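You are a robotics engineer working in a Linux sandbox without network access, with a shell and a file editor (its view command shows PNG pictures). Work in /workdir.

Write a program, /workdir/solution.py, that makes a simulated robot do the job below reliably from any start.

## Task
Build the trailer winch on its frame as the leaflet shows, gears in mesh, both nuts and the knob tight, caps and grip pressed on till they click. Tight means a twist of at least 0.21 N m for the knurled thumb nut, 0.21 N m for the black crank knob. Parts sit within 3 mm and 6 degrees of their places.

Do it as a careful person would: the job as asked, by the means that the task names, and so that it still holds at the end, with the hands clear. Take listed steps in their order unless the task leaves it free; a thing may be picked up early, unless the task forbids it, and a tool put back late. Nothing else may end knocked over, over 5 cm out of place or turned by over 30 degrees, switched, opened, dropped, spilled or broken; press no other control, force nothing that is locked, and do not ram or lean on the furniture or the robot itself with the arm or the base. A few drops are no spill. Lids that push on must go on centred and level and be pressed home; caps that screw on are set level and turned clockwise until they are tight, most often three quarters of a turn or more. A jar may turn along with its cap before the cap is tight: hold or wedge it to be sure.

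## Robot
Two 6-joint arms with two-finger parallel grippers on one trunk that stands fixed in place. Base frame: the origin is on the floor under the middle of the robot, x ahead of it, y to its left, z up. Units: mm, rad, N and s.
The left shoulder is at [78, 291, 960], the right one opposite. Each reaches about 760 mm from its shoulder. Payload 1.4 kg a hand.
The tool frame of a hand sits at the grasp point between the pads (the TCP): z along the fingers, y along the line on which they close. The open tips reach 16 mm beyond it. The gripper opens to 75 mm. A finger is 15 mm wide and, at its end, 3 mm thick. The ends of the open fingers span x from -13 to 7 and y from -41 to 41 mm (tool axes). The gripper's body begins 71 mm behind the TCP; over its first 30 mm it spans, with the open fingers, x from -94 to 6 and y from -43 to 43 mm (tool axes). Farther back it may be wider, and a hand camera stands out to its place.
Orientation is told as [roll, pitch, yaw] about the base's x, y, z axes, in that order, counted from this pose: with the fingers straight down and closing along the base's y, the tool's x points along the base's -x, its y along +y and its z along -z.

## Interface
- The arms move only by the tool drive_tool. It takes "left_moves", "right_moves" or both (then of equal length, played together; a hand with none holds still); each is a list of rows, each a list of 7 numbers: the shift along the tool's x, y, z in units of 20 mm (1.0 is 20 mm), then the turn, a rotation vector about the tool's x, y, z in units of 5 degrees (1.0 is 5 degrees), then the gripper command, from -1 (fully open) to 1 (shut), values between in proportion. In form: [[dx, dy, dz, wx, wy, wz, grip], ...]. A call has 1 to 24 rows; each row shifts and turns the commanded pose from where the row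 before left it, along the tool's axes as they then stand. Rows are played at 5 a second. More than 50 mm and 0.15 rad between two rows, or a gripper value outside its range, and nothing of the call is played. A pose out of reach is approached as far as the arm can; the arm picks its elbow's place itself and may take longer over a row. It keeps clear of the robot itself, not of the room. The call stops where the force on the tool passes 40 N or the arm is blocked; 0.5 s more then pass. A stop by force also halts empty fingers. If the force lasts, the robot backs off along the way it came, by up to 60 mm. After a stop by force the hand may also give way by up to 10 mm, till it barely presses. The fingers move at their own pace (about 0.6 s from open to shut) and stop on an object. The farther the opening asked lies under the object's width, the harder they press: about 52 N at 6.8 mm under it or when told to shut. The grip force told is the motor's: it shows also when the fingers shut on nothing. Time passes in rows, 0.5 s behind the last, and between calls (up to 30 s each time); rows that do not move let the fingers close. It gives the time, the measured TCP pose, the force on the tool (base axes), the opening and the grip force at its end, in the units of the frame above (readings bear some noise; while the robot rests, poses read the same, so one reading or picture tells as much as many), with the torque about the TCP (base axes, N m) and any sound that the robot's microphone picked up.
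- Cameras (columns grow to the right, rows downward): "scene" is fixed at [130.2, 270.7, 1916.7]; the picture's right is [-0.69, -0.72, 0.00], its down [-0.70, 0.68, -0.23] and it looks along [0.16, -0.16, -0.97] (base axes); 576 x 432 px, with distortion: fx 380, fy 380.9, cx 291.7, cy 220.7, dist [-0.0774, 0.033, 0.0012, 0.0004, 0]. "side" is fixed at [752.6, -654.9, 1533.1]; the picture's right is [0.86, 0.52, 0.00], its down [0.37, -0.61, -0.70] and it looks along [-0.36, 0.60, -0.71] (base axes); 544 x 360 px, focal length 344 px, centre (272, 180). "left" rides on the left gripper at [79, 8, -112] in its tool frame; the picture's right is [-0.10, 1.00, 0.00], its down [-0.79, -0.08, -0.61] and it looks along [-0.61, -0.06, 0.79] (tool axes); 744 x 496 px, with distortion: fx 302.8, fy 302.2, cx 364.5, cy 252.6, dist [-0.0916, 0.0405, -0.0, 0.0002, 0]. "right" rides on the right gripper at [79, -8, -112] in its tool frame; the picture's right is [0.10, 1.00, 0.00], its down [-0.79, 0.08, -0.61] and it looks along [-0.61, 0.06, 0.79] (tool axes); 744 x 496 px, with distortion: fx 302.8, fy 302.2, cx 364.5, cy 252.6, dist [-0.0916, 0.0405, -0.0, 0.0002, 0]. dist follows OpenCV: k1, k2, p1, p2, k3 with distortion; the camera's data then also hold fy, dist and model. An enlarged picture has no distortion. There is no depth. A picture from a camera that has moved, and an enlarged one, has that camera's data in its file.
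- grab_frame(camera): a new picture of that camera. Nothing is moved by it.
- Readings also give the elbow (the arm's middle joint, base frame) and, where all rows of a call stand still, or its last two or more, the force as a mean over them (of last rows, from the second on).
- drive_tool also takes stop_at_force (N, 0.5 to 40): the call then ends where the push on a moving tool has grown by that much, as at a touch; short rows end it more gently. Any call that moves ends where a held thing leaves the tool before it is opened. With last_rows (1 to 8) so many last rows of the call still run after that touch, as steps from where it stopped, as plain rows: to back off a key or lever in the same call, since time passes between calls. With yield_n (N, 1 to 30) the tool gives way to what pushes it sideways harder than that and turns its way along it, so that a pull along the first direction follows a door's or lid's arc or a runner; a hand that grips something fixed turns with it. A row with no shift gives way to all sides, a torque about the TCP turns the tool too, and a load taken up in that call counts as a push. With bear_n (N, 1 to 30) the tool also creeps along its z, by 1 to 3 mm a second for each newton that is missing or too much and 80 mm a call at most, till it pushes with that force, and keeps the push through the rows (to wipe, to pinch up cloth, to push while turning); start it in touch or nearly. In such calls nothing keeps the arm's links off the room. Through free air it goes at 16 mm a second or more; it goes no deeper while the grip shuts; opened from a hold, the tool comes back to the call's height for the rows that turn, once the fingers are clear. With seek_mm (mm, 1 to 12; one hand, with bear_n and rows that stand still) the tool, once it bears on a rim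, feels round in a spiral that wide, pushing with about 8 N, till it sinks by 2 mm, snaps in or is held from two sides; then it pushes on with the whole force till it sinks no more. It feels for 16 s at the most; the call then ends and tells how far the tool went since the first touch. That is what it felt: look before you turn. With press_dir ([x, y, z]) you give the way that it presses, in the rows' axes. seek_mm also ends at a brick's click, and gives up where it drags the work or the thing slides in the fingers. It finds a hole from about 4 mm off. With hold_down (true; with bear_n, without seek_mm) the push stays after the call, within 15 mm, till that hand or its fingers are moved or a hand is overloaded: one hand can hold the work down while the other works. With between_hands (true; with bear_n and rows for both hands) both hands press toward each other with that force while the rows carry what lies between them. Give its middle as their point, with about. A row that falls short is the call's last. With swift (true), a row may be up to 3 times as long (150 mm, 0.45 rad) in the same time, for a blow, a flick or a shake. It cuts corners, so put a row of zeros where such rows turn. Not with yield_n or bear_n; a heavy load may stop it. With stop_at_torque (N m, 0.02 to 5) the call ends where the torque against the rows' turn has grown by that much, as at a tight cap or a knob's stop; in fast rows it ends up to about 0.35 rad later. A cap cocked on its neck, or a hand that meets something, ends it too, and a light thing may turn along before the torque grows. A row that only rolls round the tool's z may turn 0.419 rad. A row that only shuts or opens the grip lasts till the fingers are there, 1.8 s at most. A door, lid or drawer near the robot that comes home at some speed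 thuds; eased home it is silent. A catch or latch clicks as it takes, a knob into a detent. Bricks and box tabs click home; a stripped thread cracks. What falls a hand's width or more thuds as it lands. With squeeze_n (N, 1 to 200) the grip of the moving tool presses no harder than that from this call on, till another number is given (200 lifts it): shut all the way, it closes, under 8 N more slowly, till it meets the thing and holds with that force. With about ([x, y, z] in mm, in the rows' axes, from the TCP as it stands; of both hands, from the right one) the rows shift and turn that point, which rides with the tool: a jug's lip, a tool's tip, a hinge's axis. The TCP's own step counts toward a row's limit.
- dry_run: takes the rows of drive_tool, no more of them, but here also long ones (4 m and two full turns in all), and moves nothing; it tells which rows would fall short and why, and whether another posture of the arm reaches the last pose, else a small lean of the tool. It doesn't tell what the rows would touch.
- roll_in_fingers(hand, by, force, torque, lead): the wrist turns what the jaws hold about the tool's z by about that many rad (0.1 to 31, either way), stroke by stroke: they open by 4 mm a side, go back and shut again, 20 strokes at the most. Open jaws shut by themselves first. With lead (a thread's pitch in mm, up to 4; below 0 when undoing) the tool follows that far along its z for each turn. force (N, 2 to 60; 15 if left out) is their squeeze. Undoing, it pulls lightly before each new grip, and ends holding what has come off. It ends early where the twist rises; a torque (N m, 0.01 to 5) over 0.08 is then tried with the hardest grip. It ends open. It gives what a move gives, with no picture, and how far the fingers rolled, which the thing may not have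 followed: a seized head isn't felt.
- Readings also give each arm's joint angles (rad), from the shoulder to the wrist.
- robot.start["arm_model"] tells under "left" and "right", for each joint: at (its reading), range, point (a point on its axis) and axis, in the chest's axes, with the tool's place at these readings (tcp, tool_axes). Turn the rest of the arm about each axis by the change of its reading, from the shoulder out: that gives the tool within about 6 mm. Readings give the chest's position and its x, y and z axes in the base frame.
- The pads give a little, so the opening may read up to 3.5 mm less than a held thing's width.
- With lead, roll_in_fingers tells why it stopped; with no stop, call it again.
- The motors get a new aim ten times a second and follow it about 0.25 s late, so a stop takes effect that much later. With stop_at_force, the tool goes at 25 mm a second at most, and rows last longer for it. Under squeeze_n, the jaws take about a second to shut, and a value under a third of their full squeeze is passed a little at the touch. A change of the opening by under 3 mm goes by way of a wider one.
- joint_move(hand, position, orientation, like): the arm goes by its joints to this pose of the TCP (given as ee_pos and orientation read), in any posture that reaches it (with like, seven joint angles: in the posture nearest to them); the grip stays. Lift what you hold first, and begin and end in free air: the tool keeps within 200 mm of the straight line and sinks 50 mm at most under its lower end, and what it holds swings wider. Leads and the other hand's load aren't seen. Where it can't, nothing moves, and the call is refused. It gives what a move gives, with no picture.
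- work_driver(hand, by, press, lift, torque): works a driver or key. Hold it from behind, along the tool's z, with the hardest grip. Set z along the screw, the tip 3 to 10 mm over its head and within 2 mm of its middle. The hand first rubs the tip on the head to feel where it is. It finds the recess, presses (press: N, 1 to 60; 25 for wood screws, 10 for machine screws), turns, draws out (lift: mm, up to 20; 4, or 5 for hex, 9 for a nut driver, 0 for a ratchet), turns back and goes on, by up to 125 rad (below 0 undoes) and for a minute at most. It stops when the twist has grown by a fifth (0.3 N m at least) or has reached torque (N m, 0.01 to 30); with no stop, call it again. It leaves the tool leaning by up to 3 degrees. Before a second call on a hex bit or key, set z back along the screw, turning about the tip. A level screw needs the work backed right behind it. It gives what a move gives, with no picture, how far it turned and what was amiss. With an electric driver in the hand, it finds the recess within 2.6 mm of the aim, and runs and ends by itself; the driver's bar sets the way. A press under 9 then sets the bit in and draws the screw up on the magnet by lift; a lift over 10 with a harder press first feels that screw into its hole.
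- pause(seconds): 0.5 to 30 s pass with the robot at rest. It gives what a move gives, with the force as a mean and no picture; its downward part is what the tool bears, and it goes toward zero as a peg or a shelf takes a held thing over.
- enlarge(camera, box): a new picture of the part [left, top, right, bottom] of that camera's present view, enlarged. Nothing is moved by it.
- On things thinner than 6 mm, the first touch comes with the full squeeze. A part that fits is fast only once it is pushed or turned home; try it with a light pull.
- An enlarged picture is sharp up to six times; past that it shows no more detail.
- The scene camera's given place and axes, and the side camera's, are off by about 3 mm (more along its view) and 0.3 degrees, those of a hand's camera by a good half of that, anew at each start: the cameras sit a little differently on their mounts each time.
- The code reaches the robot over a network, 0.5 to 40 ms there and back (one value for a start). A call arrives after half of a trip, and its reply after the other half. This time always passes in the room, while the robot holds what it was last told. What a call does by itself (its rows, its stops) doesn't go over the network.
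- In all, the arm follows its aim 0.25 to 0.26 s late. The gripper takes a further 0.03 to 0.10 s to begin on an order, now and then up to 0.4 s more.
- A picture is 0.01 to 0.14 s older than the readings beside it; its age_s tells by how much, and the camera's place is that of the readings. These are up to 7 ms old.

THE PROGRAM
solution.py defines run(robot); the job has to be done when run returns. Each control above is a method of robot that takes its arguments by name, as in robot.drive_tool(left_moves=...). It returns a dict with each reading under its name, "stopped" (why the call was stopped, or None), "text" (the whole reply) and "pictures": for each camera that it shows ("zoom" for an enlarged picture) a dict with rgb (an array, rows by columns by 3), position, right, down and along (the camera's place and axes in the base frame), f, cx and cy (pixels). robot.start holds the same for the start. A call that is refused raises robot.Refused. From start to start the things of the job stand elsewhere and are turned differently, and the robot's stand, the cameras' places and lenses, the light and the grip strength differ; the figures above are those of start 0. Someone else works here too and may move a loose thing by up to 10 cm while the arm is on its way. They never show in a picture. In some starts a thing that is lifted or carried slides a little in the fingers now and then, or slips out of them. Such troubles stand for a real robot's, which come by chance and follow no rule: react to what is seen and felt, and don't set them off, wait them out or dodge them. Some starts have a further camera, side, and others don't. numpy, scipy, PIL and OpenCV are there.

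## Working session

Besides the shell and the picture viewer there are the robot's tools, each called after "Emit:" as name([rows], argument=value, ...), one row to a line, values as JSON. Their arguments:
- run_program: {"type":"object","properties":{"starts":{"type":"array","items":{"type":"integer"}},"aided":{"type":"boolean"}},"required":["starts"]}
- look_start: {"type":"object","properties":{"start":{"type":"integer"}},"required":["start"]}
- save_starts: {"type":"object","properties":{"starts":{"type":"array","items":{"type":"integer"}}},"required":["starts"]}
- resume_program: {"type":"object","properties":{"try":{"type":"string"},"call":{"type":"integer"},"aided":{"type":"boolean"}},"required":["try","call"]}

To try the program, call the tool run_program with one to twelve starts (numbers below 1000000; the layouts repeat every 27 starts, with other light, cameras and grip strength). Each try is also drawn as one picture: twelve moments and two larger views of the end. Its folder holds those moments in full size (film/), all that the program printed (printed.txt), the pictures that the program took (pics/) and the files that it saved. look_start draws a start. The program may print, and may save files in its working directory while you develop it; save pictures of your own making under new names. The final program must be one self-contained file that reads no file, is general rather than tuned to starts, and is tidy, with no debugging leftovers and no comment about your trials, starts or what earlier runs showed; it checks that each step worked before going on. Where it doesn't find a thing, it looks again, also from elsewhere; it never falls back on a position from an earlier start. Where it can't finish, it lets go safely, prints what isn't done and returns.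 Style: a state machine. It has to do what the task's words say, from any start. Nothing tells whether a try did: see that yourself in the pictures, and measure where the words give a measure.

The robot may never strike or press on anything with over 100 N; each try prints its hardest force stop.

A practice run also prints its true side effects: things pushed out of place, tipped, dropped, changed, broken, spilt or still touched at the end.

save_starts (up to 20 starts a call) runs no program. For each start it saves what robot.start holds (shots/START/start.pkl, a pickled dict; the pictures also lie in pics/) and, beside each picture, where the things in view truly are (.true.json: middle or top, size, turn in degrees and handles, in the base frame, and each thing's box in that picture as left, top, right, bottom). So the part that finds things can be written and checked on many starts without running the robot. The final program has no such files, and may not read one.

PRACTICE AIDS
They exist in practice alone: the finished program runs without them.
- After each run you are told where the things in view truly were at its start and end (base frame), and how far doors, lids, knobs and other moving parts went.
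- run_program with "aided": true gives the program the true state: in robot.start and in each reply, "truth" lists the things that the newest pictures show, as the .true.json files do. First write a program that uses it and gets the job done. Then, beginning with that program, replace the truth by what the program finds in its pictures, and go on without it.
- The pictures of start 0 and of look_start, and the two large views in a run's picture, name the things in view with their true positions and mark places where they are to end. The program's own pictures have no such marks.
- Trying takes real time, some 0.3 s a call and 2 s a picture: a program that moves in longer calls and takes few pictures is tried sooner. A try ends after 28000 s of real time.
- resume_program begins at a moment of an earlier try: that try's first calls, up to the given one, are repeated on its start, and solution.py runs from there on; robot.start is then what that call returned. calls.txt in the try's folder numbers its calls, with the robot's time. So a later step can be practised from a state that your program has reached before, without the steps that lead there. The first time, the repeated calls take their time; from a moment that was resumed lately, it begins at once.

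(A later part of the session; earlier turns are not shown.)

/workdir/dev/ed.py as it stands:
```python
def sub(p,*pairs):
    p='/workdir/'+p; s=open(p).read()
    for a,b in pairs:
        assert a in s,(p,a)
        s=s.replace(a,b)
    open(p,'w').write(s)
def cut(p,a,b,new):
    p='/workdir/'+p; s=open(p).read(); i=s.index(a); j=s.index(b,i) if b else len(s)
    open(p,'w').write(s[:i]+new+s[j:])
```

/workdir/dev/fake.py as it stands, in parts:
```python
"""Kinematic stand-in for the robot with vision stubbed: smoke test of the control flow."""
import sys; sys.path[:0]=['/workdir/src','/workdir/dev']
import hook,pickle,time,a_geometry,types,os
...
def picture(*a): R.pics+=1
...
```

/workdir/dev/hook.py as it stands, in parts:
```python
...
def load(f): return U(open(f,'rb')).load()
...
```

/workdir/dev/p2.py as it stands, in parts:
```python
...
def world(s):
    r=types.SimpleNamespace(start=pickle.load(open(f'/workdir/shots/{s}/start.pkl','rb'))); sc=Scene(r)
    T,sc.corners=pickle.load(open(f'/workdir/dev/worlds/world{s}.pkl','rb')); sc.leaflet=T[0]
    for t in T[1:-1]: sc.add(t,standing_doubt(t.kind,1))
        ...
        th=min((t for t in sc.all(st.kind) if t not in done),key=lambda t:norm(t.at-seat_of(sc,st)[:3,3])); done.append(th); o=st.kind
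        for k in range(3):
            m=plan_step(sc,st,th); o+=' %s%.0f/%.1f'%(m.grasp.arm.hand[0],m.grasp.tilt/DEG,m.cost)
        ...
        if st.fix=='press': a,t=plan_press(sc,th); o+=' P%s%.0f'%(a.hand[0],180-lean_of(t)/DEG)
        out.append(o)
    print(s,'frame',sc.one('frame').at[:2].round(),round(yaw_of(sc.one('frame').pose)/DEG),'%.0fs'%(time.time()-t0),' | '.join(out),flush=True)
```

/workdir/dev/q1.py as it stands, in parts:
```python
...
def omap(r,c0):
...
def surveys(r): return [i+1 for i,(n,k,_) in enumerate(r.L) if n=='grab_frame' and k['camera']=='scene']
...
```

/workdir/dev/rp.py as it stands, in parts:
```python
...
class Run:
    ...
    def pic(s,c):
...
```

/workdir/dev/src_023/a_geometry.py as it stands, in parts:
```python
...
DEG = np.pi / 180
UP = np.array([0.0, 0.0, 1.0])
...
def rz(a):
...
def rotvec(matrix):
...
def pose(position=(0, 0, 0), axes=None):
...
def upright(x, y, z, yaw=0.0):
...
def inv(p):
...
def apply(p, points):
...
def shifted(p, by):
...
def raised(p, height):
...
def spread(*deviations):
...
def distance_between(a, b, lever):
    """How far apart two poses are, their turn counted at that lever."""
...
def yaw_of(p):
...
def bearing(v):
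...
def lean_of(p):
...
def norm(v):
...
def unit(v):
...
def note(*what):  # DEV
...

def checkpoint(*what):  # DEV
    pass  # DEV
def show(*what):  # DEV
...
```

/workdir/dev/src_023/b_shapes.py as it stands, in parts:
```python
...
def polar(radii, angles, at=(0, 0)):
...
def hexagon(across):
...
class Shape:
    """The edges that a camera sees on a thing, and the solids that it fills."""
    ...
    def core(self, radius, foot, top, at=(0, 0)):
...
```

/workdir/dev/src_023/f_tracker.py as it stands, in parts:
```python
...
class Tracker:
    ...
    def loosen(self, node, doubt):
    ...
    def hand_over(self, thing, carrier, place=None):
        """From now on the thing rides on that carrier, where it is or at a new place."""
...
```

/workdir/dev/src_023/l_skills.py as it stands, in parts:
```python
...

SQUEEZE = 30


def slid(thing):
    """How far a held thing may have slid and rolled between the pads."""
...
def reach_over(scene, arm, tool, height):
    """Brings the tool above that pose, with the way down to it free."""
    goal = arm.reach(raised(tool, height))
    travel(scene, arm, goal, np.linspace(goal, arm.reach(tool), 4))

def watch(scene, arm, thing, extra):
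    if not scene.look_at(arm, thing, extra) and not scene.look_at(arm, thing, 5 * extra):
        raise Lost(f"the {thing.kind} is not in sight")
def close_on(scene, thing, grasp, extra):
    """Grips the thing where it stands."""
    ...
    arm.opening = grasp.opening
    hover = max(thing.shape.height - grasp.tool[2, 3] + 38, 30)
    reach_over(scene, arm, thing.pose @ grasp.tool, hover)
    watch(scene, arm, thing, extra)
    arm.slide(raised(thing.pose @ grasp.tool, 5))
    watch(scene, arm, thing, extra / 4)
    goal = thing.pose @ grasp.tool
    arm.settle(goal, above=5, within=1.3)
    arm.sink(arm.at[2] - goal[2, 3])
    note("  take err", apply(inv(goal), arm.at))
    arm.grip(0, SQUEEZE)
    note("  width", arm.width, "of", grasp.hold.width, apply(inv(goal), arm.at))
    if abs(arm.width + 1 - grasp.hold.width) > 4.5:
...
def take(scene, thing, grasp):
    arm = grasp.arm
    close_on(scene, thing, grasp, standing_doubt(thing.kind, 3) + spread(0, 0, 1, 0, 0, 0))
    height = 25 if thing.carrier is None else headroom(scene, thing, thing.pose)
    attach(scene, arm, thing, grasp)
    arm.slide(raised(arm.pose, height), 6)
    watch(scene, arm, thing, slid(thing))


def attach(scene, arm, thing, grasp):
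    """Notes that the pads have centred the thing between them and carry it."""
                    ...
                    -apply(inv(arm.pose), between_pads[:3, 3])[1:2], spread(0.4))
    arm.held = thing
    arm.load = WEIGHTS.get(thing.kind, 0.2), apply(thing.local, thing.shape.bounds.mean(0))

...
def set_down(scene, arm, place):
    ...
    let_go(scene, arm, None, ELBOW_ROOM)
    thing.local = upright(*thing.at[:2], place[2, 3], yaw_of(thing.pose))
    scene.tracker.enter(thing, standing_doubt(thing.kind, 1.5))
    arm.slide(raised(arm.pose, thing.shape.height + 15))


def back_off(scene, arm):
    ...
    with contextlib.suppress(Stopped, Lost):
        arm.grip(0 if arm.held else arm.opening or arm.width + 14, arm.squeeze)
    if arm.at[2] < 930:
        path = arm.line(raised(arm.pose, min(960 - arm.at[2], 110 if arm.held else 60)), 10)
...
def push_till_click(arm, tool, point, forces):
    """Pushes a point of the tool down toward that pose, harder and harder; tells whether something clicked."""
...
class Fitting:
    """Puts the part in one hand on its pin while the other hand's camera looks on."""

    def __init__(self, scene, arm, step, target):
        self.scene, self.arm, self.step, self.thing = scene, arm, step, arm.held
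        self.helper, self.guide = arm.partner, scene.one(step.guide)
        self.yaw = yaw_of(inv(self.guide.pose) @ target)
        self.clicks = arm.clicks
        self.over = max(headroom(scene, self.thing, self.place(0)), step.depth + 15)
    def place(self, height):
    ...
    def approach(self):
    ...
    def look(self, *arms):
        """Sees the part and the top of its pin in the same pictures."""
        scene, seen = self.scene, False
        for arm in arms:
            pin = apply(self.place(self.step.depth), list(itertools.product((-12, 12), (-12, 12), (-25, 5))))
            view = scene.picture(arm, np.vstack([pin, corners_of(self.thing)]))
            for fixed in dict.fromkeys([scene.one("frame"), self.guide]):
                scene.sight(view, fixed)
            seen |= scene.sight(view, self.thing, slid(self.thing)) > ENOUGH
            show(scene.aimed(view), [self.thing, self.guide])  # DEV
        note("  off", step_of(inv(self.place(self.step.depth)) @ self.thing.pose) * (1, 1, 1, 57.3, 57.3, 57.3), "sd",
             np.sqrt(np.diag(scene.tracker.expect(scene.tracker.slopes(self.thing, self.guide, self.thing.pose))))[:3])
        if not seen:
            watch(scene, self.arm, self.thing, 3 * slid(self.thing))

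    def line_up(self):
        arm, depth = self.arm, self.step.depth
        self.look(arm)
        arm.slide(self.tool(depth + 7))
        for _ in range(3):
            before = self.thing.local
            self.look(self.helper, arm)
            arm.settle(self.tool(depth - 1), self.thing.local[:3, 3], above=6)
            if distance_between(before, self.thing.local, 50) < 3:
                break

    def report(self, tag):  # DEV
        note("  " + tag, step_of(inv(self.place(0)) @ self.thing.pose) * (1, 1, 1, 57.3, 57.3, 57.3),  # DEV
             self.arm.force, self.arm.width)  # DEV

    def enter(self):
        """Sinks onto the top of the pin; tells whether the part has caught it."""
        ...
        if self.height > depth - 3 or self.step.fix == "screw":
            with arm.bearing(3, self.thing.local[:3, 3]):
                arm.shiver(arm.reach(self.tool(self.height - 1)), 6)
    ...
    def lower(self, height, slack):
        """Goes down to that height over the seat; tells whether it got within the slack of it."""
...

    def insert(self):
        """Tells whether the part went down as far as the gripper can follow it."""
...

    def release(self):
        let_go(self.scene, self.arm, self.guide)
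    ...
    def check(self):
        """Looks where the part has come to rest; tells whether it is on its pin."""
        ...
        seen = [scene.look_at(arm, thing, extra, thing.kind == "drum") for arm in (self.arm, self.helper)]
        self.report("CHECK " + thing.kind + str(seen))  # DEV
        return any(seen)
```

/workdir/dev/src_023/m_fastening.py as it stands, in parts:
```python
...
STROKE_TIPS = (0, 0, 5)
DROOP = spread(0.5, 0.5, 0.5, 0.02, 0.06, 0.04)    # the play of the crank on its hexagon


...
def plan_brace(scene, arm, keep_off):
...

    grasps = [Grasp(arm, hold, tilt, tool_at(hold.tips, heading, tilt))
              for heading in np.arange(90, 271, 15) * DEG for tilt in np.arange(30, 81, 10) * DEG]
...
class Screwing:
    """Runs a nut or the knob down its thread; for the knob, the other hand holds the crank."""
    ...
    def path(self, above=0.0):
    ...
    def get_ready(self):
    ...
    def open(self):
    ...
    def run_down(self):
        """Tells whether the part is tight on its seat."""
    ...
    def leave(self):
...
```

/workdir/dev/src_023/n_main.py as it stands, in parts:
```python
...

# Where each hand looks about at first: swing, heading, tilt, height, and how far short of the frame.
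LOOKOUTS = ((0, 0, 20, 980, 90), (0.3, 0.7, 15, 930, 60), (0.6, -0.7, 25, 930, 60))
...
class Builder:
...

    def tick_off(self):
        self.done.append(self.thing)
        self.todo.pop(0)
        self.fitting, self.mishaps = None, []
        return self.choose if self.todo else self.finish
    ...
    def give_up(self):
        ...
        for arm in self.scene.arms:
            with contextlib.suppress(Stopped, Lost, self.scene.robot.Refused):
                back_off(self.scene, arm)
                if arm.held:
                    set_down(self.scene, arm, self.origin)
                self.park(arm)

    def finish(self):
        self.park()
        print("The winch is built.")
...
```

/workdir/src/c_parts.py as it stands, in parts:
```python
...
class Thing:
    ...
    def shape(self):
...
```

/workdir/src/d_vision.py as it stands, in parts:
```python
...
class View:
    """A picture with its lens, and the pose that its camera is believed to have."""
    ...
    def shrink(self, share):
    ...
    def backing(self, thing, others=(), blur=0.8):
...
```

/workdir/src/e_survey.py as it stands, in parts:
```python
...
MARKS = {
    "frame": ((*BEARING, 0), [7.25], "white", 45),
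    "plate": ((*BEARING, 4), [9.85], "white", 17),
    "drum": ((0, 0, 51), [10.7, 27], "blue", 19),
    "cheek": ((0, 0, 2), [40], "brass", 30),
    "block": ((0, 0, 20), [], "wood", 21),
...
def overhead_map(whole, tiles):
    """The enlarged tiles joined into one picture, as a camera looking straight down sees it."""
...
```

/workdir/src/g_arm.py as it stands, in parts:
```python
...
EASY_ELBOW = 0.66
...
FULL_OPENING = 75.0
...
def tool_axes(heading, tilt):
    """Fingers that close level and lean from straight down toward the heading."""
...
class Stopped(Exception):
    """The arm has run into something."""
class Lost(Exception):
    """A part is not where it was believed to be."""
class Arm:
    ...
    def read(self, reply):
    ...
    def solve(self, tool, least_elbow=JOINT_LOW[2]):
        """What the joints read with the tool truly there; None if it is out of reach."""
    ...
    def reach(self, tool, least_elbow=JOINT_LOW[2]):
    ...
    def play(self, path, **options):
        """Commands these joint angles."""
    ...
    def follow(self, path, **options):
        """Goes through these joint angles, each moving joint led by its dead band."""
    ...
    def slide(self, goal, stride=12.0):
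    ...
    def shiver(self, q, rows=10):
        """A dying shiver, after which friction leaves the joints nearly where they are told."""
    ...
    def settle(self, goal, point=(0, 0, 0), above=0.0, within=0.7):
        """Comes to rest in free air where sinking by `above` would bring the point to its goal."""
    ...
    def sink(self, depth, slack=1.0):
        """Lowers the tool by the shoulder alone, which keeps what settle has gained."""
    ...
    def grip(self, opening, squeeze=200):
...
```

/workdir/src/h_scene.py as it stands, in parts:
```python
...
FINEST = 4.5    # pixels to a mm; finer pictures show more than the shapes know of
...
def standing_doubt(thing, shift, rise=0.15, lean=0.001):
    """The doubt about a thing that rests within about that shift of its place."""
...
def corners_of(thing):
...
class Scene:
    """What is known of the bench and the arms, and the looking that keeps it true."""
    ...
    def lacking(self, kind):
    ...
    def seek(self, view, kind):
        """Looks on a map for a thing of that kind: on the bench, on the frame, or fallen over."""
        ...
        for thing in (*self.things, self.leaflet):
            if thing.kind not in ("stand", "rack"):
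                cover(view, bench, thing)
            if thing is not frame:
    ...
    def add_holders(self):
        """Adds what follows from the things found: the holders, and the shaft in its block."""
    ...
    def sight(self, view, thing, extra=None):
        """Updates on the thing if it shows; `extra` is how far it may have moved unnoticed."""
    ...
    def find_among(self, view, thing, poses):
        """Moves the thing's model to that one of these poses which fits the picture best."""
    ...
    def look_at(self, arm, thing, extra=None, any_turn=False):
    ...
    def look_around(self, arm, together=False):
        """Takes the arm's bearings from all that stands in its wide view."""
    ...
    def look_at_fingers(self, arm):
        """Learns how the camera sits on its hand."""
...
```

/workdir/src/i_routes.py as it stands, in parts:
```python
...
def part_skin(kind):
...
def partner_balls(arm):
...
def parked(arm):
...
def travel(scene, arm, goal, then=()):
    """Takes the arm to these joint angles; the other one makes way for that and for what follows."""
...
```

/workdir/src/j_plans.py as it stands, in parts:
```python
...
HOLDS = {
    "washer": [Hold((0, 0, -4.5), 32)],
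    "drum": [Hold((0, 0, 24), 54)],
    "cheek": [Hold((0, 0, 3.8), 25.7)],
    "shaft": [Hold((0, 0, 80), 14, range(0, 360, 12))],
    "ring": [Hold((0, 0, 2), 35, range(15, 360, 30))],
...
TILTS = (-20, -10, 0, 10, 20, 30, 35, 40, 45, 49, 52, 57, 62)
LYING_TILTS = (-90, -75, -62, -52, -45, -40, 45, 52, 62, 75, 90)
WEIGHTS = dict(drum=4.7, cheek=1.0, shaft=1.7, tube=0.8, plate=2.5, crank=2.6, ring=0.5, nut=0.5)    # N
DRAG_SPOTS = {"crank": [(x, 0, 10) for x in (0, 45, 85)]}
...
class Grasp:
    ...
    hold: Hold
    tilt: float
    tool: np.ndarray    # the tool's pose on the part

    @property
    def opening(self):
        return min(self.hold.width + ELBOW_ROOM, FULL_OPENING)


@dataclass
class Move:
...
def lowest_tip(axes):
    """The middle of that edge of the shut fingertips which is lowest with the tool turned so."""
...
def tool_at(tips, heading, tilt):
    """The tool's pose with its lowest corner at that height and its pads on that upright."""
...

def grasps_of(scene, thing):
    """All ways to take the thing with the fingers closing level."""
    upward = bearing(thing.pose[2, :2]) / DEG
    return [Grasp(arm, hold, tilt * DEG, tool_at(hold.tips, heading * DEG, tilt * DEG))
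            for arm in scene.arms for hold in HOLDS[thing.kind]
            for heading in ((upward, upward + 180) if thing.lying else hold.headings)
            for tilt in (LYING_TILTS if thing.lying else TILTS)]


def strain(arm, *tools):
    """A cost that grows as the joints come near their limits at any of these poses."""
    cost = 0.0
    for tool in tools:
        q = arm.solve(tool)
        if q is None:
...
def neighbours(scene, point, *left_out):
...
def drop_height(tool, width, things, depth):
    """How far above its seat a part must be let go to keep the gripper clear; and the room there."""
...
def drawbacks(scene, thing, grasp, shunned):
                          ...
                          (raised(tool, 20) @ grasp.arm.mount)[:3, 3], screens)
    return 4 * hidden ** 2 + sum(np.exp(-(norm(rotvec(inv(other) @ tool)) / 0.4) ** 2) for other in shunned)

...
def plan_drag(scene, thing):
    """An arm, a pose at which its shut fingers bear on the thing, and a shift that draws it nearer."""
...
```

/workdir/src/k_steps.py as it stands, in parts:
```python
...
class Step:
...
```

```bash
cd /workdir; cat > /tmp/e3.py <<'E'
import sys; sys.path.insert(0,'/workdir/dev')
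from ed import *
sub('src/j_plans.py',('LYING_TILTS = (-90, -75, -62, -52, -45, -40, 45, 52, 62, 75, 90)\n',''))
cut('src/j_plans.py','def grasps_of','def strain','''def grasps_of(scene, thing):
    """All ways to take the thing with the fingers closing level."""
    holds = HOLDS[thing.kind]
    if thing.lying:
        tips = apply(thing.pose, holds[0].tips) - UP * min(holds[0].width / 2 - 2, 8)
        tools = [(holds[0], inv(thing.pose) @ tool_at(tips, bearing(way * thing.pose[:, 2]), tilt * DEG))
                 for way in (1, -1) for tilt in range(-60, 61, 10)]
    else:
        tools = [(hold, tool_at(hold.tips, heading * DEG, tilt * DEG))
                 for hold in holds for heading in hold.headings for tilt in TILTS]
    return [Grasp(arm, hold, tool) for arm in scene.arms for hold, tool in tools]


''')
sub('src/j_plans.py',('''    tilt: float
    tool: np.ndarray    # the tool's pose on the part
''','''    tool: np.ndarray    # the tool's pose on the part

    @property
    def tilt(self):
        return np.pi - lean_of(self.tool)
'''))
sub('src/m_fastening.py',('Grasp(arm, hold, tilt, tool_at','Grasp(arm, hold, tool_at'),
('''DROOP = spread(0.5, 0.5, 0.5, 0.02, 0.06, 0.04)    # the play of the crank on its hexagon
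''',''),('DROOP','PLAY["crank"]'))
sub('src/l_skills.py',
('''SQUEEZE = 30
''','''SQUEEZE = 30
# How the shaft and the crank may lean and turn when they are touched.
PLAY = {"shaft": spread(0.2, 0.2, 0.1, 0.012, 0.012, 0.08), "crank": spread(0.5, 0.5, 0.5, 0.02, 0.05, 0.05)}
'''),
('goal = arm.reach(raised(tool, height))','goal = arm.reach(raised(tool, height), EASY_ELBOW)'),
('''def watch(scene, arm, thing, extra):
    if not scene.look_at(arm, thing, extra) and''','''def watch(scene, arm, thing, extra, any_turn=False):
    if not scene.look_at(arm, thing, extra, any_turn) and'''),
('''    hover = max(thing.shape.height - grasp.tool[2, 3] + 38, 30)
    reach_over(scene, arm, thing.pose @ grasp.tool, hover)
    watch(scene, arm, thing, extra)
    arm.slide(raised(thing.pose @ grasp.tool, 5))
    watch(scene, arm, thing, extra / 4)
''','''    goal = thing.pose @ grasp.tool
    reach_over(scene, arm, goal, max(corners_of(thing)[:, 2].max() - goal[2, 3] + 38, 30))
    watch(scene, arm, thing, extra)
    arm.slide(raised(thing.pose @ grasp.tool, 5))
    watch(scene, arm, thing, extra / 4)
'''),
('''    close_on(scene, thing, grasp, standing_doubt(thing.kind, 3) + spread(0, 0, 1, 0, 0, 0))
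''','''    close_on(scene, thing, grasp, standing_doubt(thing, 3, 1))
'''),
('''    watch(scene, arm, thing, slid(thing))


def attach''','''    watch(scene, arm, thing, slid(thing), any_turn=thing.kind == "ring")


def attach'''),
('''    arm.held = thing
''','''    arm.held, arm.held_width = thing, arm.width
'''),
('''    thing.local = upright(*thing.at[:2], place[2, 3], yaw_of(thing.pose))
    scene.tracker.enter(thing, standing_doubt(thing.kind, 1.5))
    arm.slide(raised(arm.pose, thing.shape.height + 15))
''','''    thing.local = pose((*thing.at[:2], place[2, 3]), rz(yaw_of(thing.pose @ inv(place))) @ place[:3, :3])
    scene.tracker.enter(thing, standing_doubt(thing, 1.5))
    arm.slide(raised(arm.pose, thing.shape.height + 15))


def drag(scene, thing, arm, tool, shift):
    """Bears on the thing with shut fingers and draws it along the bench."""
    planned, tip = thing.at.copy(), lowest_tip(tool[:3, :3])
    arm.opening, arm.squeeze = 0, SQUEEZE
    reach_over(scene, arm, tool, 30)
    watch(scene, arm, thing, standing_doubt(thing, 3, 1))
    arm.slide(shifted(tool, thing.at - planned + 8 * UP))
    scene.look_at(arm, thing)
    tool = shifted(tool, thing.at - planned)
    arm.settle(tool, tip, above=6, within=1.5)
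    arm.sink(arm.at[2] - tool[2, 3] + 1, 5)
    with arm.bearing(3, tip):
        arm.play([arm.reach(tool)] * 2)
        arm.follow([arm.reach(shifted(tool, part)) for part in np.linspace(0, shift, int(norm(shift) / 5) + 2)])
    arm.play([arm.q] * 2)
    arm.slide(shifted(arm.pose, 35 * UP + 20 * unit(shift)))
    thing.local = shifted(thing.local, shift)
    scene.tracker.loosen(thing, standing_doubt(thing, 4))
    watch(scene, arm, thing, standing_doubt(thing, 6), thing.kind in PERIODS)
'''),
('''        arm.grip(0 if arm.held else arm.opening or arm.width + 14, arm.squeeze)
''','''        if arm.held:
            arm.grip(0, arm.squeeze)
    with contextlib.suppress(Stopped, Lost):
        if not arm.held:
            arm.grip(arm.opening or arm.width + 14)
'''),
('''        self.yaw = yaw_of(inv(self.guide.pose) @ target)
''','''        self.yaw = nearest_seat(scene, step, tool @ self.thing.local)
'''),
('def __init__(self, scene, arm, step, target):','def __init__(self, scene, arm, step, tool):'),
('''        scene, seen = self.scene, False
''','''        scene, seen = self.scene, set()
'''),
('''            for fixed in dict.fromkeys([scene.one("frame"), self.guide]):
                scene.sight(view, fixed)
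            seen |= scene.sight(view, self.thing, slid(self.thing)) > ENOUGH
''','''            extras = {scene.one("frame"): None, self.guide: PLAY.get(self.guide.kind), self.thing: slid(self.thing)}
            seen |= {thing for thing, extra in extras.items() if scene.sight(view, thing, extra) > ENOUGH}
'''),
('''        if not seen:
            watch(scene, self.arm, self.thing, 3 * slid(self.thing))
''','''        if self.thing not in seen:
            watch(scene, self.arm, self.thing, 3 * slid(self.thing))
        if self.guide not in seen and self.guide.kind == "crank":
            watch(scene, arms[0], self.guide, 4 * PLAY["crank"])
'''),
('''            pin = apply(self.place(self.step.depth), list''','''            pin = apply(self.place(min(self.step.depth, self.height)), list'''),
('''    def line_up(self):
        arm, depth = self.arm, self.step.depth
        self.look(arm)
        arm.slide(self.tool(depth + 7))
        for _ in range(3):
            before = self.thing.local
            self.look(self.helper, arm)
            arm.settle(self.tool(depth - 1), self.thing.local[:3, 3], above=6)
            if distance_between(before, self.thing.local, 50) < 3:
                break
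''','''    def line_up(self):
        arm, depth = self.arm, self.step.depth
        self.look(arm)
        if self.step.gates[0] > depth:
            arm.slide(self.tool(self.step.gates[0] + 8))
            arm.settle(self.tool(self.step.gates[0]), self.thing.local[:3, 3], above=6, within=1.5)
        arm.slide(self.tool(depth + 7))
        for _ in range(3):
            before = self.thing.local
            self.look(self.helper, arm)
            arm.settle(self.tool(depth - 1), self.thing.local[:3, 3], above=6)
            if distance_between(before, self.thing.local, 50) < 3:
                break
'''),
('with arm.bearing(3, self.thing.local[:3, 3]):','with arm.bearing(1.2 if self.guide.kind == "crank" else 3, self.thing.local[:3, 3]):'))
cut('src/l_skills.py','    def insert(self)','    def release(','''    def drop(self):
        """How far above its seat the part has to be let go."""
        things = neighbours(self.scene, self.place(0)[:3, 3], self.thing)
        return min(drop_height(self.tool(0), self.arm.width, things, self.step.depth)[0], self.step.depth - 6)

    def ease(self):
        """Lifts a part that has caught on its way down, and brings it in line again."""
        height = self.height + 5
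        self.arm.slide(self.tool(height), 5)
        self.look(self.helper, self.arm)
        self.arm.shiver(self.arm.reach(self.tool(height)))

    def work_down(self, height, slack):
        for _ in range(2):
            if self.lower(height, slack):
                return True
            if not self.threaded:
                return False
            self.ease()
        return self.lower(height, slack)

    def go_home(self):
        """Takes the part down as far as the gripper can follow it; tells whether it may be let go."""
        depth = self.step.depth
        if self.step.fix == "screw":
            return self.height < depth + 1
        for gate in self.step.gates:
            if self.drop() + 20 < gate < self.height + 12 and not self.work_down(gate - 12, 7):
                return self.threaded
        if self.step.fix == "press":
            if not self.work_down(0, min(depth - 2, 8)):
                return False
            if not self.clicked:
                push_till_click(self.arm, self.tool(0), self.thing.local[:3, 3], (5, 10, 15, 20))
            return True
        if self.thing.kind == "ring" and self.height > 60:
            self.arm.slide(self.tool(max(self.drop(), 50)), 7)
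            self.scene.look_at(self.helper, self.guide, PLAY["shaft"])
            self.look(self.arm)
        drop = self.drop()
        note("  drop", drop)
        return self.work_down(drop, min(3 + drop, 7)) or self.threaded

''')
sub('src/l_skills.py',
('''    @property
    def clicked(self):''','''    @property
    def threaded(self):
        return self.height < self.step.depth - 7 and self.aside < 8

    @property
    def clicked(self):'''),
('''        self.report("CHECK " + thing.kind + str(seen))  # DEV
        return any(seen)
''','''        self.report("CHECK " + thing.kind + str(seen))  # DEV
        if any(seen):
            return True
        poses = [thing.pose @ pose(UP * height) for height in np.arange(0, self.step.gates[0] + 4, 6)]
        scene.tracker.loosen(thing, spread(1, 1, 2, 0.02, 0.02, 0.1))
        view = scene.picture(self.helper, np.vstack([corners_of(Thing(thing.kind, place)) for place in poses]))
        scene.find_among(view, thing, poses)
        return scene.sight(view, thing, extra) > 1.5 * ENOUGH
'''))
cut('src/n_main.py','# Where each hand','    def tick_off','''# Where a hand looks about: swing, heading, tilt, height, and how far short of the frame.
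LOOKOUTS = ((0, 0, 20, 980, 90), (0.3, 0.7, 15, 930, 60), (0.6, -0.7, 25, 930, 60))
SEARCHES = ((0.3, 0, 0, 1000, 250), (0, 0, 15, 950, 0), (0.8, 0, 10, 960, 40))
PATIENCE = 9    # mishaps in one step, and moves on a part's way


class Builder:
    """Each state is a method that does its work, checks it and gives the next state."""

    def __init__(self, robot):
        self.scene = Scene(robot)
        self.todo, self.done = list(STEPS), []
        self.thing = self.move = self.origin = self.fitting = None
        self.mishaps, self.tried, self.calibrated = [], [], False

    def run(self, state):
        while state:
            checkpoint((self, state.__name__), state.__name__ + " " + (self.todo[0].kind if self.todo else ""))  # DEV
            try:
                state = state()
            except Exception as mishap:
                mishap_note(mishap)  # DEV
                self.mishaps.append(mishap)
                state = self.recover if len(self.mishaps) <= PATIENCE else self.give_up

    @property
    def step(self):
        return self.todo[0]

    @property
    def arm(self):
        return self.move.grasp.arm

    def park(self, *arms):
        for arm in sorted(arms or self.scene.arms, key=lambda arm: -arm.at[2]):
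            if norm(arm.q - parked(arm)) > 0.1:
                travel(self.scene, arm, parked(arm))

    def look_out(self, arm, swing, heading, tilt, height, short):
        toward = (self.scene.one("frame").at - arm.foot[:3, 3])[:2]
        way = bearing(toward) + swing * arm.side
        spot = polar(np.clip(norm(toward) - short, 300, 480), way, arm.foot[:2, 3])
        axes = tool_axes(way + heading * arm.side, tilt * DEG)
        travel(self.scene, arm, arm.reach(pose((*spot, height), axes), EASY_ELBOW + 0.3))

    def spare_parts(self):
        return [thing for thing in self.scene.all(self.step.kind) if thing not in self.done]

    def survey(self):
        self.park()
        self.scene.survey(self.step.kind)
        note("missing", [kind for kind in MARKS if self.scene.lacking(kind)])
        return self.choose if self.calibrated else self.calibrate

    def calibrate(self):
        """Learns how each arm and its camera truly stand."""
        for arm in self.scene.arms[::-1]:
            arm.opening = 40
            for lookout in LOOKOUTS:
                self.look_out(arm, *lookout)
                if lookout is LOOKOUTS[0]:
                    self.scene.look_at_fingers(arm)
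                self.scene.look_around(arm, together=True)
        self.calibrated = True
        return self.choose

    def choose(self):
        if not self.spare_parts():
            return self.search
        seat = seat_of(self.scene, self.step)[:3, 3]
        self.thing = min(self.spare_parts(), key=lambda thing: norm(thing.at - seat))
        return self.examine if self.mishaps or self.step.kind == "shaft" else self.fetch

    def search(self):
        """Looks with the hands' cameras for a part that the one overhead does not show."""
        scene, kind = self.scene, self.step.kind
        for arm, lookout in itertools.product(scene.arms, SEARCHES):
            self.park(arm.partner)
            arm.opening = FULL_OPENING
            self.look_out(arm, *lookout)
            scene.seek(overhead_map(scene.picture(arm), []), "block" if kind == "shaft" else kind)
            scene.add_holders()
            if self.spare_parts():
                self.thing = self.spare_parts()[0]
                return self.examine
        raise Lost(f"the {kind} is nowhere to be seen")

    def examine(self):
        """Has a close look at a part whose turn, height or lean is in doubt."""
        scene, thing = self.scene, self.thing
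        arm = min(scene.arms, key=lambda arm: norm(arm.foot[:3, 3] - thing.at))
        points = apply(thing.pose, part_skin(thing.kind))
        screens = [other for other in scene.things if other is not thing]
        arm.opening = FULL_OPENING
        arm.follow(vantage(scene, arm, points[::len(points) // 25 + 1], screens, partner_balls(arm)) or [arm.q])
        extra = standing_doubt(thing, 4, 7, 0.06) if self.mishaps else standing_doubt(thing, 1)
        watch(scene, arm, thing, extra, any_turn=thing.kind == "shaft")
        return self.fetch

    def fetch(self):
        if len(self.tried) > PATIENCE:
            raise Stopped(f"the {self.thing.kind} cannot be brought to its place")
        self.move, self.fitting = plan_step(self.scene, self.step, self.thing, self.tried), None
        tool, self.origin = self.thing.pose @ self.move.grasp.tool, self.thing.pose
        self.tried.append(tool)
        if self.move.cost == np.inf or self.arm.solve(tool, EASY_ELBOW) is None:
            if plan_drag(self.scene, self.thing):
                return self.draw_near
        if self.move.cost == np.inf:
            raise Stopped(f"the {self.thing.kind} is out of reach")
        take(self.scene, self.thing, self.move.grasp)
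        return self.fit if self.move.final else self.pass_on

    def draw_near(self):
        drag(self.scene, self.thing, *plan_drag(self.scene, self.thing))
        return self.fetch

    def pass_on(self):
        set_down(self.scene, self.arm, self.move.target)
        return self.fetch

    def put_back(self):
        set_down(self.scene, self.arm, self.origin)
        return self.fetch

    def fit(self):
        fitting = Fitting(self.scene, self.arm, self.step, self.move.target @ self.move.grasp.tool)
        fitting.approach()
        self.fitting = fitting
        for _ in range(3):
            fitting.line_up()
            if fitting.enter() and fitting.go_home():
                fitting.release()
                return self.inspect
            self.arm.slide(fitting.tool(self.step.depth + 12))
        raise Stopped(f"the {self.thing.kind} does not go on")

    def inspect(self):
        if not self.fitting.check():
            self.scene.tracker.hand_over(self.thing, None)
            self.fitting = None
            raise Lost(f"the {self.thing.kind} is not in its place")
        if self.step.fix == "screw":
            return self.screw
        if self.step.fix == "press" and not self.fitting.clicked:
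            return self.press
        return self.tick_off if self.fitting.height < 2.5 else self.reseat

    def reseat(self):
        """Takes hold of a part that has stuck on its pin, and works it down."""
        scene, thing = self.scene, self.thing
        self.move = plan_step(scene, self.step, thing, self.tried, in_place=True)
        self.tried.append(thing.pose @ self.move.grasp.tool)
        if self.move.cost == np.inf or len(self.tried) > PATIENCE:
            raise Stopped(f"the {thing.kind} does not go home")
        close_on(scene, thing, self.move.grasp, standing_doubt(thing, 1, 2, 0.03))
        attach(scene, self.arm, thing, self.move.grasp)
        self.fitting = Fitting(scene, self.arm, self.step, self.arm.pose)
        self.fitting.ease()
        if not self.fitting.go_home():
            self.arm.slide(self.fitting.tool(self.step.depth + 12))
            return self.fit
        self.fitting.release()
        return self.inspect

    def press(self):
        if not press(self.scene, self.thing):
            raise Stopped(f"the {self.thing.kind} does not click")
        return self.inspect

    def screw(self):
        screwing = Screwing(self.scene, self.step, self.thing)
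        screwing.get_ready()
        tight = screwing.run_down()
        screwing.leave()
        if not tight:
            raise Stopped(f"the {self.thing.kind} does not get tight")
        return self.tick_off

''')
sub('src/n_main.py',('self.fitting, self.mishaps = None, []','self.fitting, self.mishaps, self.tried = None, [], []'),
('contextlib.suppress(Stopped, Lost, self.scene.robot.Refused)','contextlib.suppress(Exception)'))
sub('src/a_geometry.py',('def checkpoint(','''def mishap_note(mishap):  # DEV
    import traceback  # DEV
    if isinstance(mishap, TimeoutError): raise mishap  # DEV
    note("MISHAP", repr(mishap), "" if type(mishap).__name__ in ("Stopped", "Lost") else traceback.format_exc())  # DEV


def checkpoint('''))
E
python3 /tmp/e3.py; cat dev/fake.py
```

```text
"""Kinematic stand-in for the robot with vision stubbed: smoke test of the control flow."""
import sys; sys.path[:0]=['/workdir/src','/workdir/dev']
import hook,pickle,time,a_geometry,types,os
os.chdir('/tmp'); LOG=open('/tmp/fake.txt','w')
a_geometry.note=lambda *a:print('[%.0f]'%R.t,*a,file=LOG,flush=True); a_geometry.show=lambda *a:0; a_geometry.checkpoint=lambda o,l:a_geometry.note('CK',l)
from n_main import *
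class Fake:
    class Refused(Exception): pass
    def __init__(s,n):
        s.start=pickle.load(open(f'/workdir/shots/{n}/start.pkl','rb')); s.r=dict(s.start); s.P={}; s.t=0; s.pics=0; s.k=0
        for h in SIDES: r,p,y=s.r[h+'_orientation']; s.P[h]=pose(s.r[h+'_ee_pos'],rz(y)@ry(p)@rx(r)@FINGERS_DOWN)
        s.Q={h:s.q(h) for h in SIDES}
    def q(s,h): return joints_for(inv(pose((60,300*SIDES[h],960)))@s.P[h])
    def out(s):
        for h,q in s.Q.items(): P=pose((60,300*SIDES[h],960))@chain(q)[-1]; s.r[h+'_ee_pos']=list(P[:3,3]); s.r[h+'_orientation']=list(Rotation.from_matrix(P[:3,:3]@FINGERS_DOWN).as_euler('xyz'))
        return dict(s.r,stopped=None,text='heard: snap'*(s.k%3==0))
    def joint_move(s,hand,position,orientation,like=None):
        r,p,y=orientation; s.P[hand]=pose(position,rz(y)@ry(p)@rx(r)@FINGERS_DOWN); return s.out()
    def dry_run(s,**k): return dict(text='')
    def pause(s,seconds): return s.out()
    def drive_tool(s,squeeze_n=0,**k):
        for h in SIDES:
            rows=k.get(h+'_moves')
            if not rows: continue
            assert len(rows)<=24; s.t+=0.5+0.2*len(rows); s.k+=1
            for r in rows:
                assert norm(r[:3])*20<=50 and norm(r[3:6])*5*DEG<=0.15 and abs(r[6])<=1
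                s.P[h]=s.P[h]@nudge(np.array(r[:6])*np.repeat([20,5*DEG],3)); q=s.q(h); s.Q[h]=np.clip(s.Q[h],q-0.72*FRICTION,q+0.72*FRICTION)
            w=(1-r[6])*37.5; a=B.scene.arms[h=='right']
            if w<1 and B.move and norm(B.thing.at-a.at)<(150 if B.thing.kind!='knob' else 60): w=B.move.grasp.hold.width-1
            if w<1: w=9.5
            s.r[h+'_grip_width']=w; s.r[h+'_torque']=[0,0,0.6*(s.k%7>3)]
        return s.out()
def survey(sc,*a):
    if not sc.things:
        T,sc.corners=pickle.load(open(f'/workdir/dev/worlds/world{N}.pkl','rb')); sc.leaflet=T[0]
        for t in T[1:-1]: sc.add(t,standing_doubt(t.kind,1))
        sc.add_holders()
    return []
def picture(*a): R.pics+=1
Scene.survey=survey; Scene.picture=picture; Scene.sight=lambda *a,**k:0.5; Scene.aimed=lambda *a:0; Scene.find_turn=lambda *a:0
Scene.look_around=lambda *a,**k:picture() or {}; Scene.look_at_fingers=picture
import g_arm; g_arm.STIFFNESS*=1e3
for N in sys.argv[1:]:
    t=time.time(); R=Fake(N); B=Builder(R); B.run(B.survey); print(N,'left',[s.kind for s in B.todo],'sim',R.t,'pics',R.pics,'cpu',time.time()-t)
```

```bash
cd /workdir; python3 - <<'E'
import sys; sys.path.insert(0,'/workdir/dev')
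from ed import *
sub('src/j_plans.py',('np.exp(-(norm(rotvec(inv(other) @ tool)) / 0.4) ** 2)','np.exp(-(distance_between(other, tool, 60) / 25) ** 2)'))
E
cat > dev/r1.py <<'E'
from rp import *
import re
for s in (0,1,4,9,14,18,25):
    r=Run(f'023_start{s}'); N=open(r.dir+'/notes.txt').read()
    c0=int(re.findall(r'\[(\d+) \d+\] CHECKPOINT fetch ring',N)[-1]); c1=int(re.findall(r'\[(\d+) \d+\] CHECKPOINT tick_off ring',N)[0])
    O=[]; f=open(r.dir+'/obs.pkl','rb')
    while True:
        try: O.append(pickle.load(f))
        except EOFError: break
    out=[]
    for c,cam,T,S in O:
        if c0<=c<=c1 and T[0][0]=='ring':
            v=View(r.pic(c)); v.camera=cam; v.shrink(FINEST*norm(T[0][1][:3,3]-cam[:3,3])/v.focal[0]); sc=[Thing(k,p) for k,p in S]+[Thing(t[0],t[1]) for t in T[1:]]
            b=[v.backing(Thing('ring',T[0][1]@pose(axes=rz(a*DEG))),sc) for a in(0,30)]
            out.append('%s%.0f/%.0f'%(T[0][2][0],100*b[0],100*b[1]))
    print(s,*out)
E
cd dev; python3 r1.py; cat > q8.py <<'E'
from q1 import *
import e_survey,time,types
for s in map(int,sys.argv[1:]):
    r=Run(f'023_start{s}'); m=omap(r,surveys(r)[0]); L=[]; e_survey.note=lambda *a:L.append(f'{a[1]}'+str(sorted((100*a[2]).astype(int).tolist())[::-1][:3]).replace(' ',''))
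    sc=Scene(types.SimpleNamespace(start=pickle.load(open(f'/workdir/shots/{s}/start.pkl','rb')))); sc.overhead=lambda:m
    t=time.time(); sc.survey('washer'); print(s,len(sc.things),round(time.time()-t),*[l for l in L if l[:4] in('ring','grip','tube')],end=' || ')
    pickle.dump(([sc.leaflet]+[t for t in sc.things if t.kind in MARKS]+[None],sc.corners),open(f'/workdir/dev/worlds/world{s}.pkl','wb'))
    L.clear(); P={t.kind:t.at for t in sc.things}; sc.survey('tube' if s%2 else 'grip'); print(len(sc.things),*L[15:])
E
python3 q8.py 6 0 1 3 4 9 14 18 19 25
```

```text
0 N38/33 N35/31 A35/32 A33/29 A34/30 A32/29 T41/35 T31/29
1 N35/30 N24/22 A33/27 A32/28 A33/29 A32/28 T41/37 T29/27
4 N35/29 N37/31 A38/31 A41/35 A32/30 A39/34 T34/32 T26/24
9 N37/32 N32/29 A36/34 A32/29 A39/39 A32/29 A36/37 A30/28 T42/36 T26/25
14 N37/34 N35/33 A43/41 A45/43 A29/26 A44/42 A31/28 A44/41 T42/43 T33/31
18 N30/26 N26/23 A40/37 A39/36 A32/28 A36/34 T32/28 T0/0
25 N29/25 N29/24 A33/28 A31/27 A28/23 A32/28 T41/38 T29/27
6 22 21 tube[57,49] ring[30] grip[48,11] || 22 grip[5,4,4] grip[23,20,18]
0 22 17 tube[51,50,5] ring[34] grip[54,3] || 22 grip[5,5,4] grip[24,23,22]
1 22 13 tube[51,48,3] ring[35,4] grip[45] || 22 tube[21,16,9] tube[18,16,15] tube[48] tube[21,16,9] tube[18,16,15]
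3 22 17 tube[50,49,12] ring[28] grip[47] || 22 tube[18,12,11] tube[22,21,20] tube[51] tube[18,12,11] tube[22,21,20]
4 22 20 tube[49,49] ring[34,4] grip[52,5] || 22 grip[7,3,2] grip[23,23,20]
9 22 21 tube[50,48,4] ring[34,3] grip[52,6] || 22 tube[16,10,9] tube[21,19,17] tube[48] tube[16,10,9] tube[21,19,17]
14 22 17 tube[48,46,3] ring[34,6] grip[54,6,4] || 22 grip[7,3,3] grip[28,26,23]
18 22 22 tube[50,44] ring[36] grip[48] || 22 grip[5,4,4] grip[20,19,19]
19 22 19 tube[48,47,7] ring[37,3] grip[47,9] || 22 tube[16,11,10] tube[21,20,19] tube[48] tube[16,11,10] tube[21,20,19]
25 22 18 tube[50,47,5] ring[30] grip[47] || 22 tube[15,13,11] tube[20,20,17] tube[47] tube[15,13,11] tube[20,20,17]
```

```bash
cd /workdir; python3 - <<'E'
import sys; sys.path.insert(0,'/workdir/dev')
from ed import *
sub('src/h_scene.py',('''            if thing.kind not in ("stand", "rack"):
''','''            if thing.kind not in ("stand", "rack") or kind in LYING:
'''))
sub('src/l_skills.py',(', any_turn=thing.kind == "ring")',')'))
E
cd dev; cat > r2.py <<'E'
from q1 import *
import re
SHAPES['hex']=Shape().rim(hexagon(16.3),10).core(3,0,1)
for s in (0,1,3,4,6,9,14,18,19,25):
    r=Run(f'023_start{s}'); N=open(r.dir+'/notes.txt').read(); m=omap(r,surveys(r)[0])
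    ring=[t for t in pickle.load(open(f'worlds/world{s}.pkl','rb'))[0] if t and t.kind=='ring'][0]
    out=['map %.0f/%.0f'%tuple(100*m.backing(Thing('hex',ring.pose@pose(axes=rz(a*DEG)))) for a in(0,30)),'(%.0f/%.0f)'%tuple(100*m.backing(Thing('ring',ring.pose@pose(axes=rz(a*DEG))),(),1.3) for a in(0,30))]
    f=open(r.dir+'/obs.pkl','rb')
    while len(out)<9:
        try: c,cam,T,S=pickle.load(f)
        except EOFError: break
        if T[0][0]=='ring':
            v=View(r.pic(c)); v.camera=cam; v.shrink(FINEST*norm(T[0][1][:3,3]-cam[:3,3])/v.focal[0]); sc=[Thing(k,p) for k,p in S]+[Thing(t[0],t[1]) for t in T[1:]]
            b=[v.backing(Thing('hex',T[0][1]@pose(axes=rz(a*DEG))),sc) for a in(0,30)]
            out.append('%s%.0f/%.0f'%(T[0][2][0],100*b[0],100*b[1]))
    print(s,*out)
E
python3 r2.py
```

```text
0 map 49/26 (33/28) N35/10 N28/8 A21/5 A26/5 A41/22 A23/4 T41/13
1 map 46/26 (32/29) N35/9 N30/12 A35/11 A29/9 A34/15 A31/9 T38/15
3 map 50/31 (29/27) N0/0 N0/0 N0/0 N0/0 N0/0 N0/0 N0/0
4 map 49/26 (32/29) N46/15 N48/15 A43/13 A41/15 A40/30 A42/16 T35/18
6 map 53/29 (31/26)
9 map 45/26 (33/29) N38/12 N23/6 A16/5 A20/5 A-3/-3 A22/5 A-2/-3
14 map 37/21 (31/28) N50/26 N56/42 A57/46 A54/45 A23/14 A55/44 A30/13
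18 map 52/26 (33/28) N51/22 N52/32 A53/32 A50/30 A50/25 A47/29 T35/14
19 map 50/28 (34/29) N0/0 N0/0 N44/21 N49/32 A57/33 A54/32 A37/21
25 map 50/29 (28/24) N30/10 N46/17 A42/16 A27/7 A37/11 A31/7 T33/14
```

```bash
cd /workdir; python3 - <<'E'
import sys; sys.path.insert(0,'/workdir/dev')
from ed import *
cut('dev/p2.py',"        for k in range(3):","        out.append(o)","""        for k in range(5):
            m=plan_step(sc,st,th); tool=th.pose@m.grasp.tool
            if m.cost==np.inf or m.grasp.arm.solve(tool,EASY_ELBOW) is None:
                d=plan_drag(sc,th)
                if d: o+=' DRAG%s t%.0f e%.2f %s'%(d[0].hand[0],180-lean_of(d[1])/DEG,d[0].solve(d[1])[2],d[2][:2].round()); th.local=shifted(th.local,d[2]); continue
                o+=' NODRAG'
            o+=' %s%.0f/%.1f'%(m.grasp.arm.hand[0],m.grasp.tilt/DEG,m.cost)
            if m.cost==np.inf: o+=str(th.at[:2].round())
            th.carrier=None; th.local=m.target
            if m.final: break
        if k==0 and m.cost<2.5: continue
""")
sub('dev/fake.py',("Scene.find_turn=lambda *a:0","Scene.find_turn=Scene.find_among=lambda *a:0"))
E
(python3 dev/fake.py 18 > /tmp/o1.txt 2>&1; python3 dev/p2.py 9 14 >> /tmp/o1.txt 2>&1) & python3 dev/p2.py 18 19 4 12 25; wait; cat /tmp/o1.txt; grep -A12 MISHAP /tmp/fake.txt | head -30
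```

```text
Stopped: 'str' object has no attribute 'shape'. Not done: washer, drum, cheek, washer, shaft, ring, pawl, yellow cap, tube, tube, plate, bush, nut, nut, blue cap, crank, knob, grip
18 left ['washer', 'drum', 'cheek', 'washer', 'shaft', 'ring', 'pawl', 'yellow cap', 'tube', 'tube', 'plate', 'bush', 'nut', 'nut', 'blue cap', 'crank', 'knob', 'grip'] sim 26.999999999999986 pics 0 cpu 0.25777745246887207
Traceback (most recent call last):
  File "/workdir/dev/p2.py", line 12, in <module>
    sc=world(s); done=[]; out=[]; t0=time.time()
  File "/workdir/dev/p2.py", line 8, in world
    for t in T[1:-1]: sc.add(t,standing_doubt(t.kind,1))
                               ~~~~~~~~~~~~~~^^^^^^^^^^
  File "/workdir/src/h_scene.py", line 13, in standing_doubt
    length = np.ptp(thing.shape.bounds[:, 2 * thing.lying])
                    ^^^^^^^^^^^
AttributeError: 'str' object has no attribute 'shape'
[9] MISHAP AttributeError("'str' object has no attribute 'shape'") Traceback (most recent call last):
  File "/workdir/src/n_main.py", line 25, in run
    state = state()
  File "/workdir/src/n_main.py", line 56, in survey
    self.scene.survey(self.step.kind)
    ~~~~~~~~~~~~~~~~~^^^^^^^^^^^^^^^^
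  File "/workdir/dev/fake.py", line 37, in survey
    for t in T[1:-1]: sc.add(t,standing_doubt(t.kind,1))
                               ~~~~~~~~~~~~~~^^^^^^^^^^
  File "/workdir/src/h_scene.py", line 13, in standing_doubt
    length = np.ptp(thing.shape.bounds[:, 2 * thing.lying])
                    ^^^^^^^^^^^
AttributeError: 'str' object has no attribute 'shape'
--
[11] MISHAP AttributeError("'str' object has no attribute 'shape'") Traceback (most recent call last):
  File "/workdir/src/n_main.py", line 25, in run
    state = state()
  File "/workdir/src/n_main.py", line 56, in survey
    self.scene.survey(self.step.kind)
    ~~~~~~~~~~~~~~~~~^^^^^^^^^^^^^^^^
  File "/workdir/dev/fake.py", line 37, in survey
    for t in T[1:-1]: sc.add(t,standing_doubt(t.kind,1))
                               ~~~~~~~~~~~~~~^^^^^^^^^^
  File "/workdir/src/h_scene.py", line 13, in standing_doubt
    length = np.ptp(thing.shape.bounds[:, 2 * thing.lying])
                    ^^^^^^^^^^^
AttributeError: 'str' object has no attribute 'shape'
--
[13] MISHAP AttributeError("'str' object has no attribute 'shape'") Traceback (most recent call last):
  File "/workdir/src/n_main.py", line 25, in runTraceback (most recent call last):
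  File "/workdir/dev/p2.py", line 12, in <module>
    sc=world(s); done=[]; out=[]; t0=time.time()
  File "/workdir/dev/p2.py", line 8, in world
    for t in T[1:-1]: sc.add(t,standing_doubt(t.kind,1))
                               ~~~~~~~~~~~~~~^^^^^^^^^^
  File "/workdir/src/h_scene.py", line 13, in standing_doubt
    length = np.ptp(thing.shape.bounds[:, 2 * thing.lying])
                    ^^^^^^^^^^^
AttributeError: 'str' object has no attribute 'shape'
```

```bash
cd /workdir; sed -i 's/standing_doubt(t.kind,1)/standing_doubt(t,1)/' dev/fake.py dev/p2.py; sed -i 's/traceback.format_exc())  # DEV/traceback.format_exc()[-700:])  # DEV/' src/a_geometry.py
(python3 dev/fake.py 18 > /tmp/o1.txt 2>&1; python3 dev/p2.py 9 14 >> /tmp/o1.txt 2>&1) & python3 dev/p2.py 18 19 4 12 25 2>&1 | tail -8; wait; tail -8 /tmp/o1.txt; grep -A12 MISHAP /tmp/fake.txt | head -14
```

```text
18 frame [518. 112.] -90 134s pawl r0/4.9 l45/2.4 | nut DRAGr t45 e0.97 [-9. -4.] DRAGr t45 e1.07 [-8. -6.] r52/9.4 l10/0.3 | crank r57/6.6 r45/0.9 | knob DRAGr t62 e1.06 [-80.  -8.] r40/1.5
19 frame [465. 164.] -90 72s pawl r30/5.0 l45/2.4 | bush l52/3.0 | nut r52/5.4 l0/0.2
4 frame [473. 167.] -90 50s pawl DRAGr t52 e0.91 [-49.  -7.] r45/2.6
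12 frame [521. 208.] -90 83s ring DRAGl t52 e1.10 [-44. -24.] l40/2.6 | pawl r49/3.4 | nut DRAGl t35 e0.90 [-24.  17.] l40/4.8 | crank l30/5.0 l10/0.3 | knob r49/2.9
25 frame [474. 112.] -90 118s pawl l20/5.1 r45/2.4 | crank r20/4.4 l30/0.4
The winch is built.
18 left [] sim 769.4999999999986 pics 200 cpu 182.55819749832153
9 frame [473. 158.] -90 103s pawl r45/2.6 | nut DRAGr t52 e0.90 [-66. -24.] r40/1.6 | crank r35/4.3 l20/0.2
14 frame [525. 122.] -90 136s ring DRAGl t58 e1.04 [-67. -20.] l40/2.6 | crank DRAGl t35 e1.10 [-9.  4.] l40/9.0 l45/0.8
```

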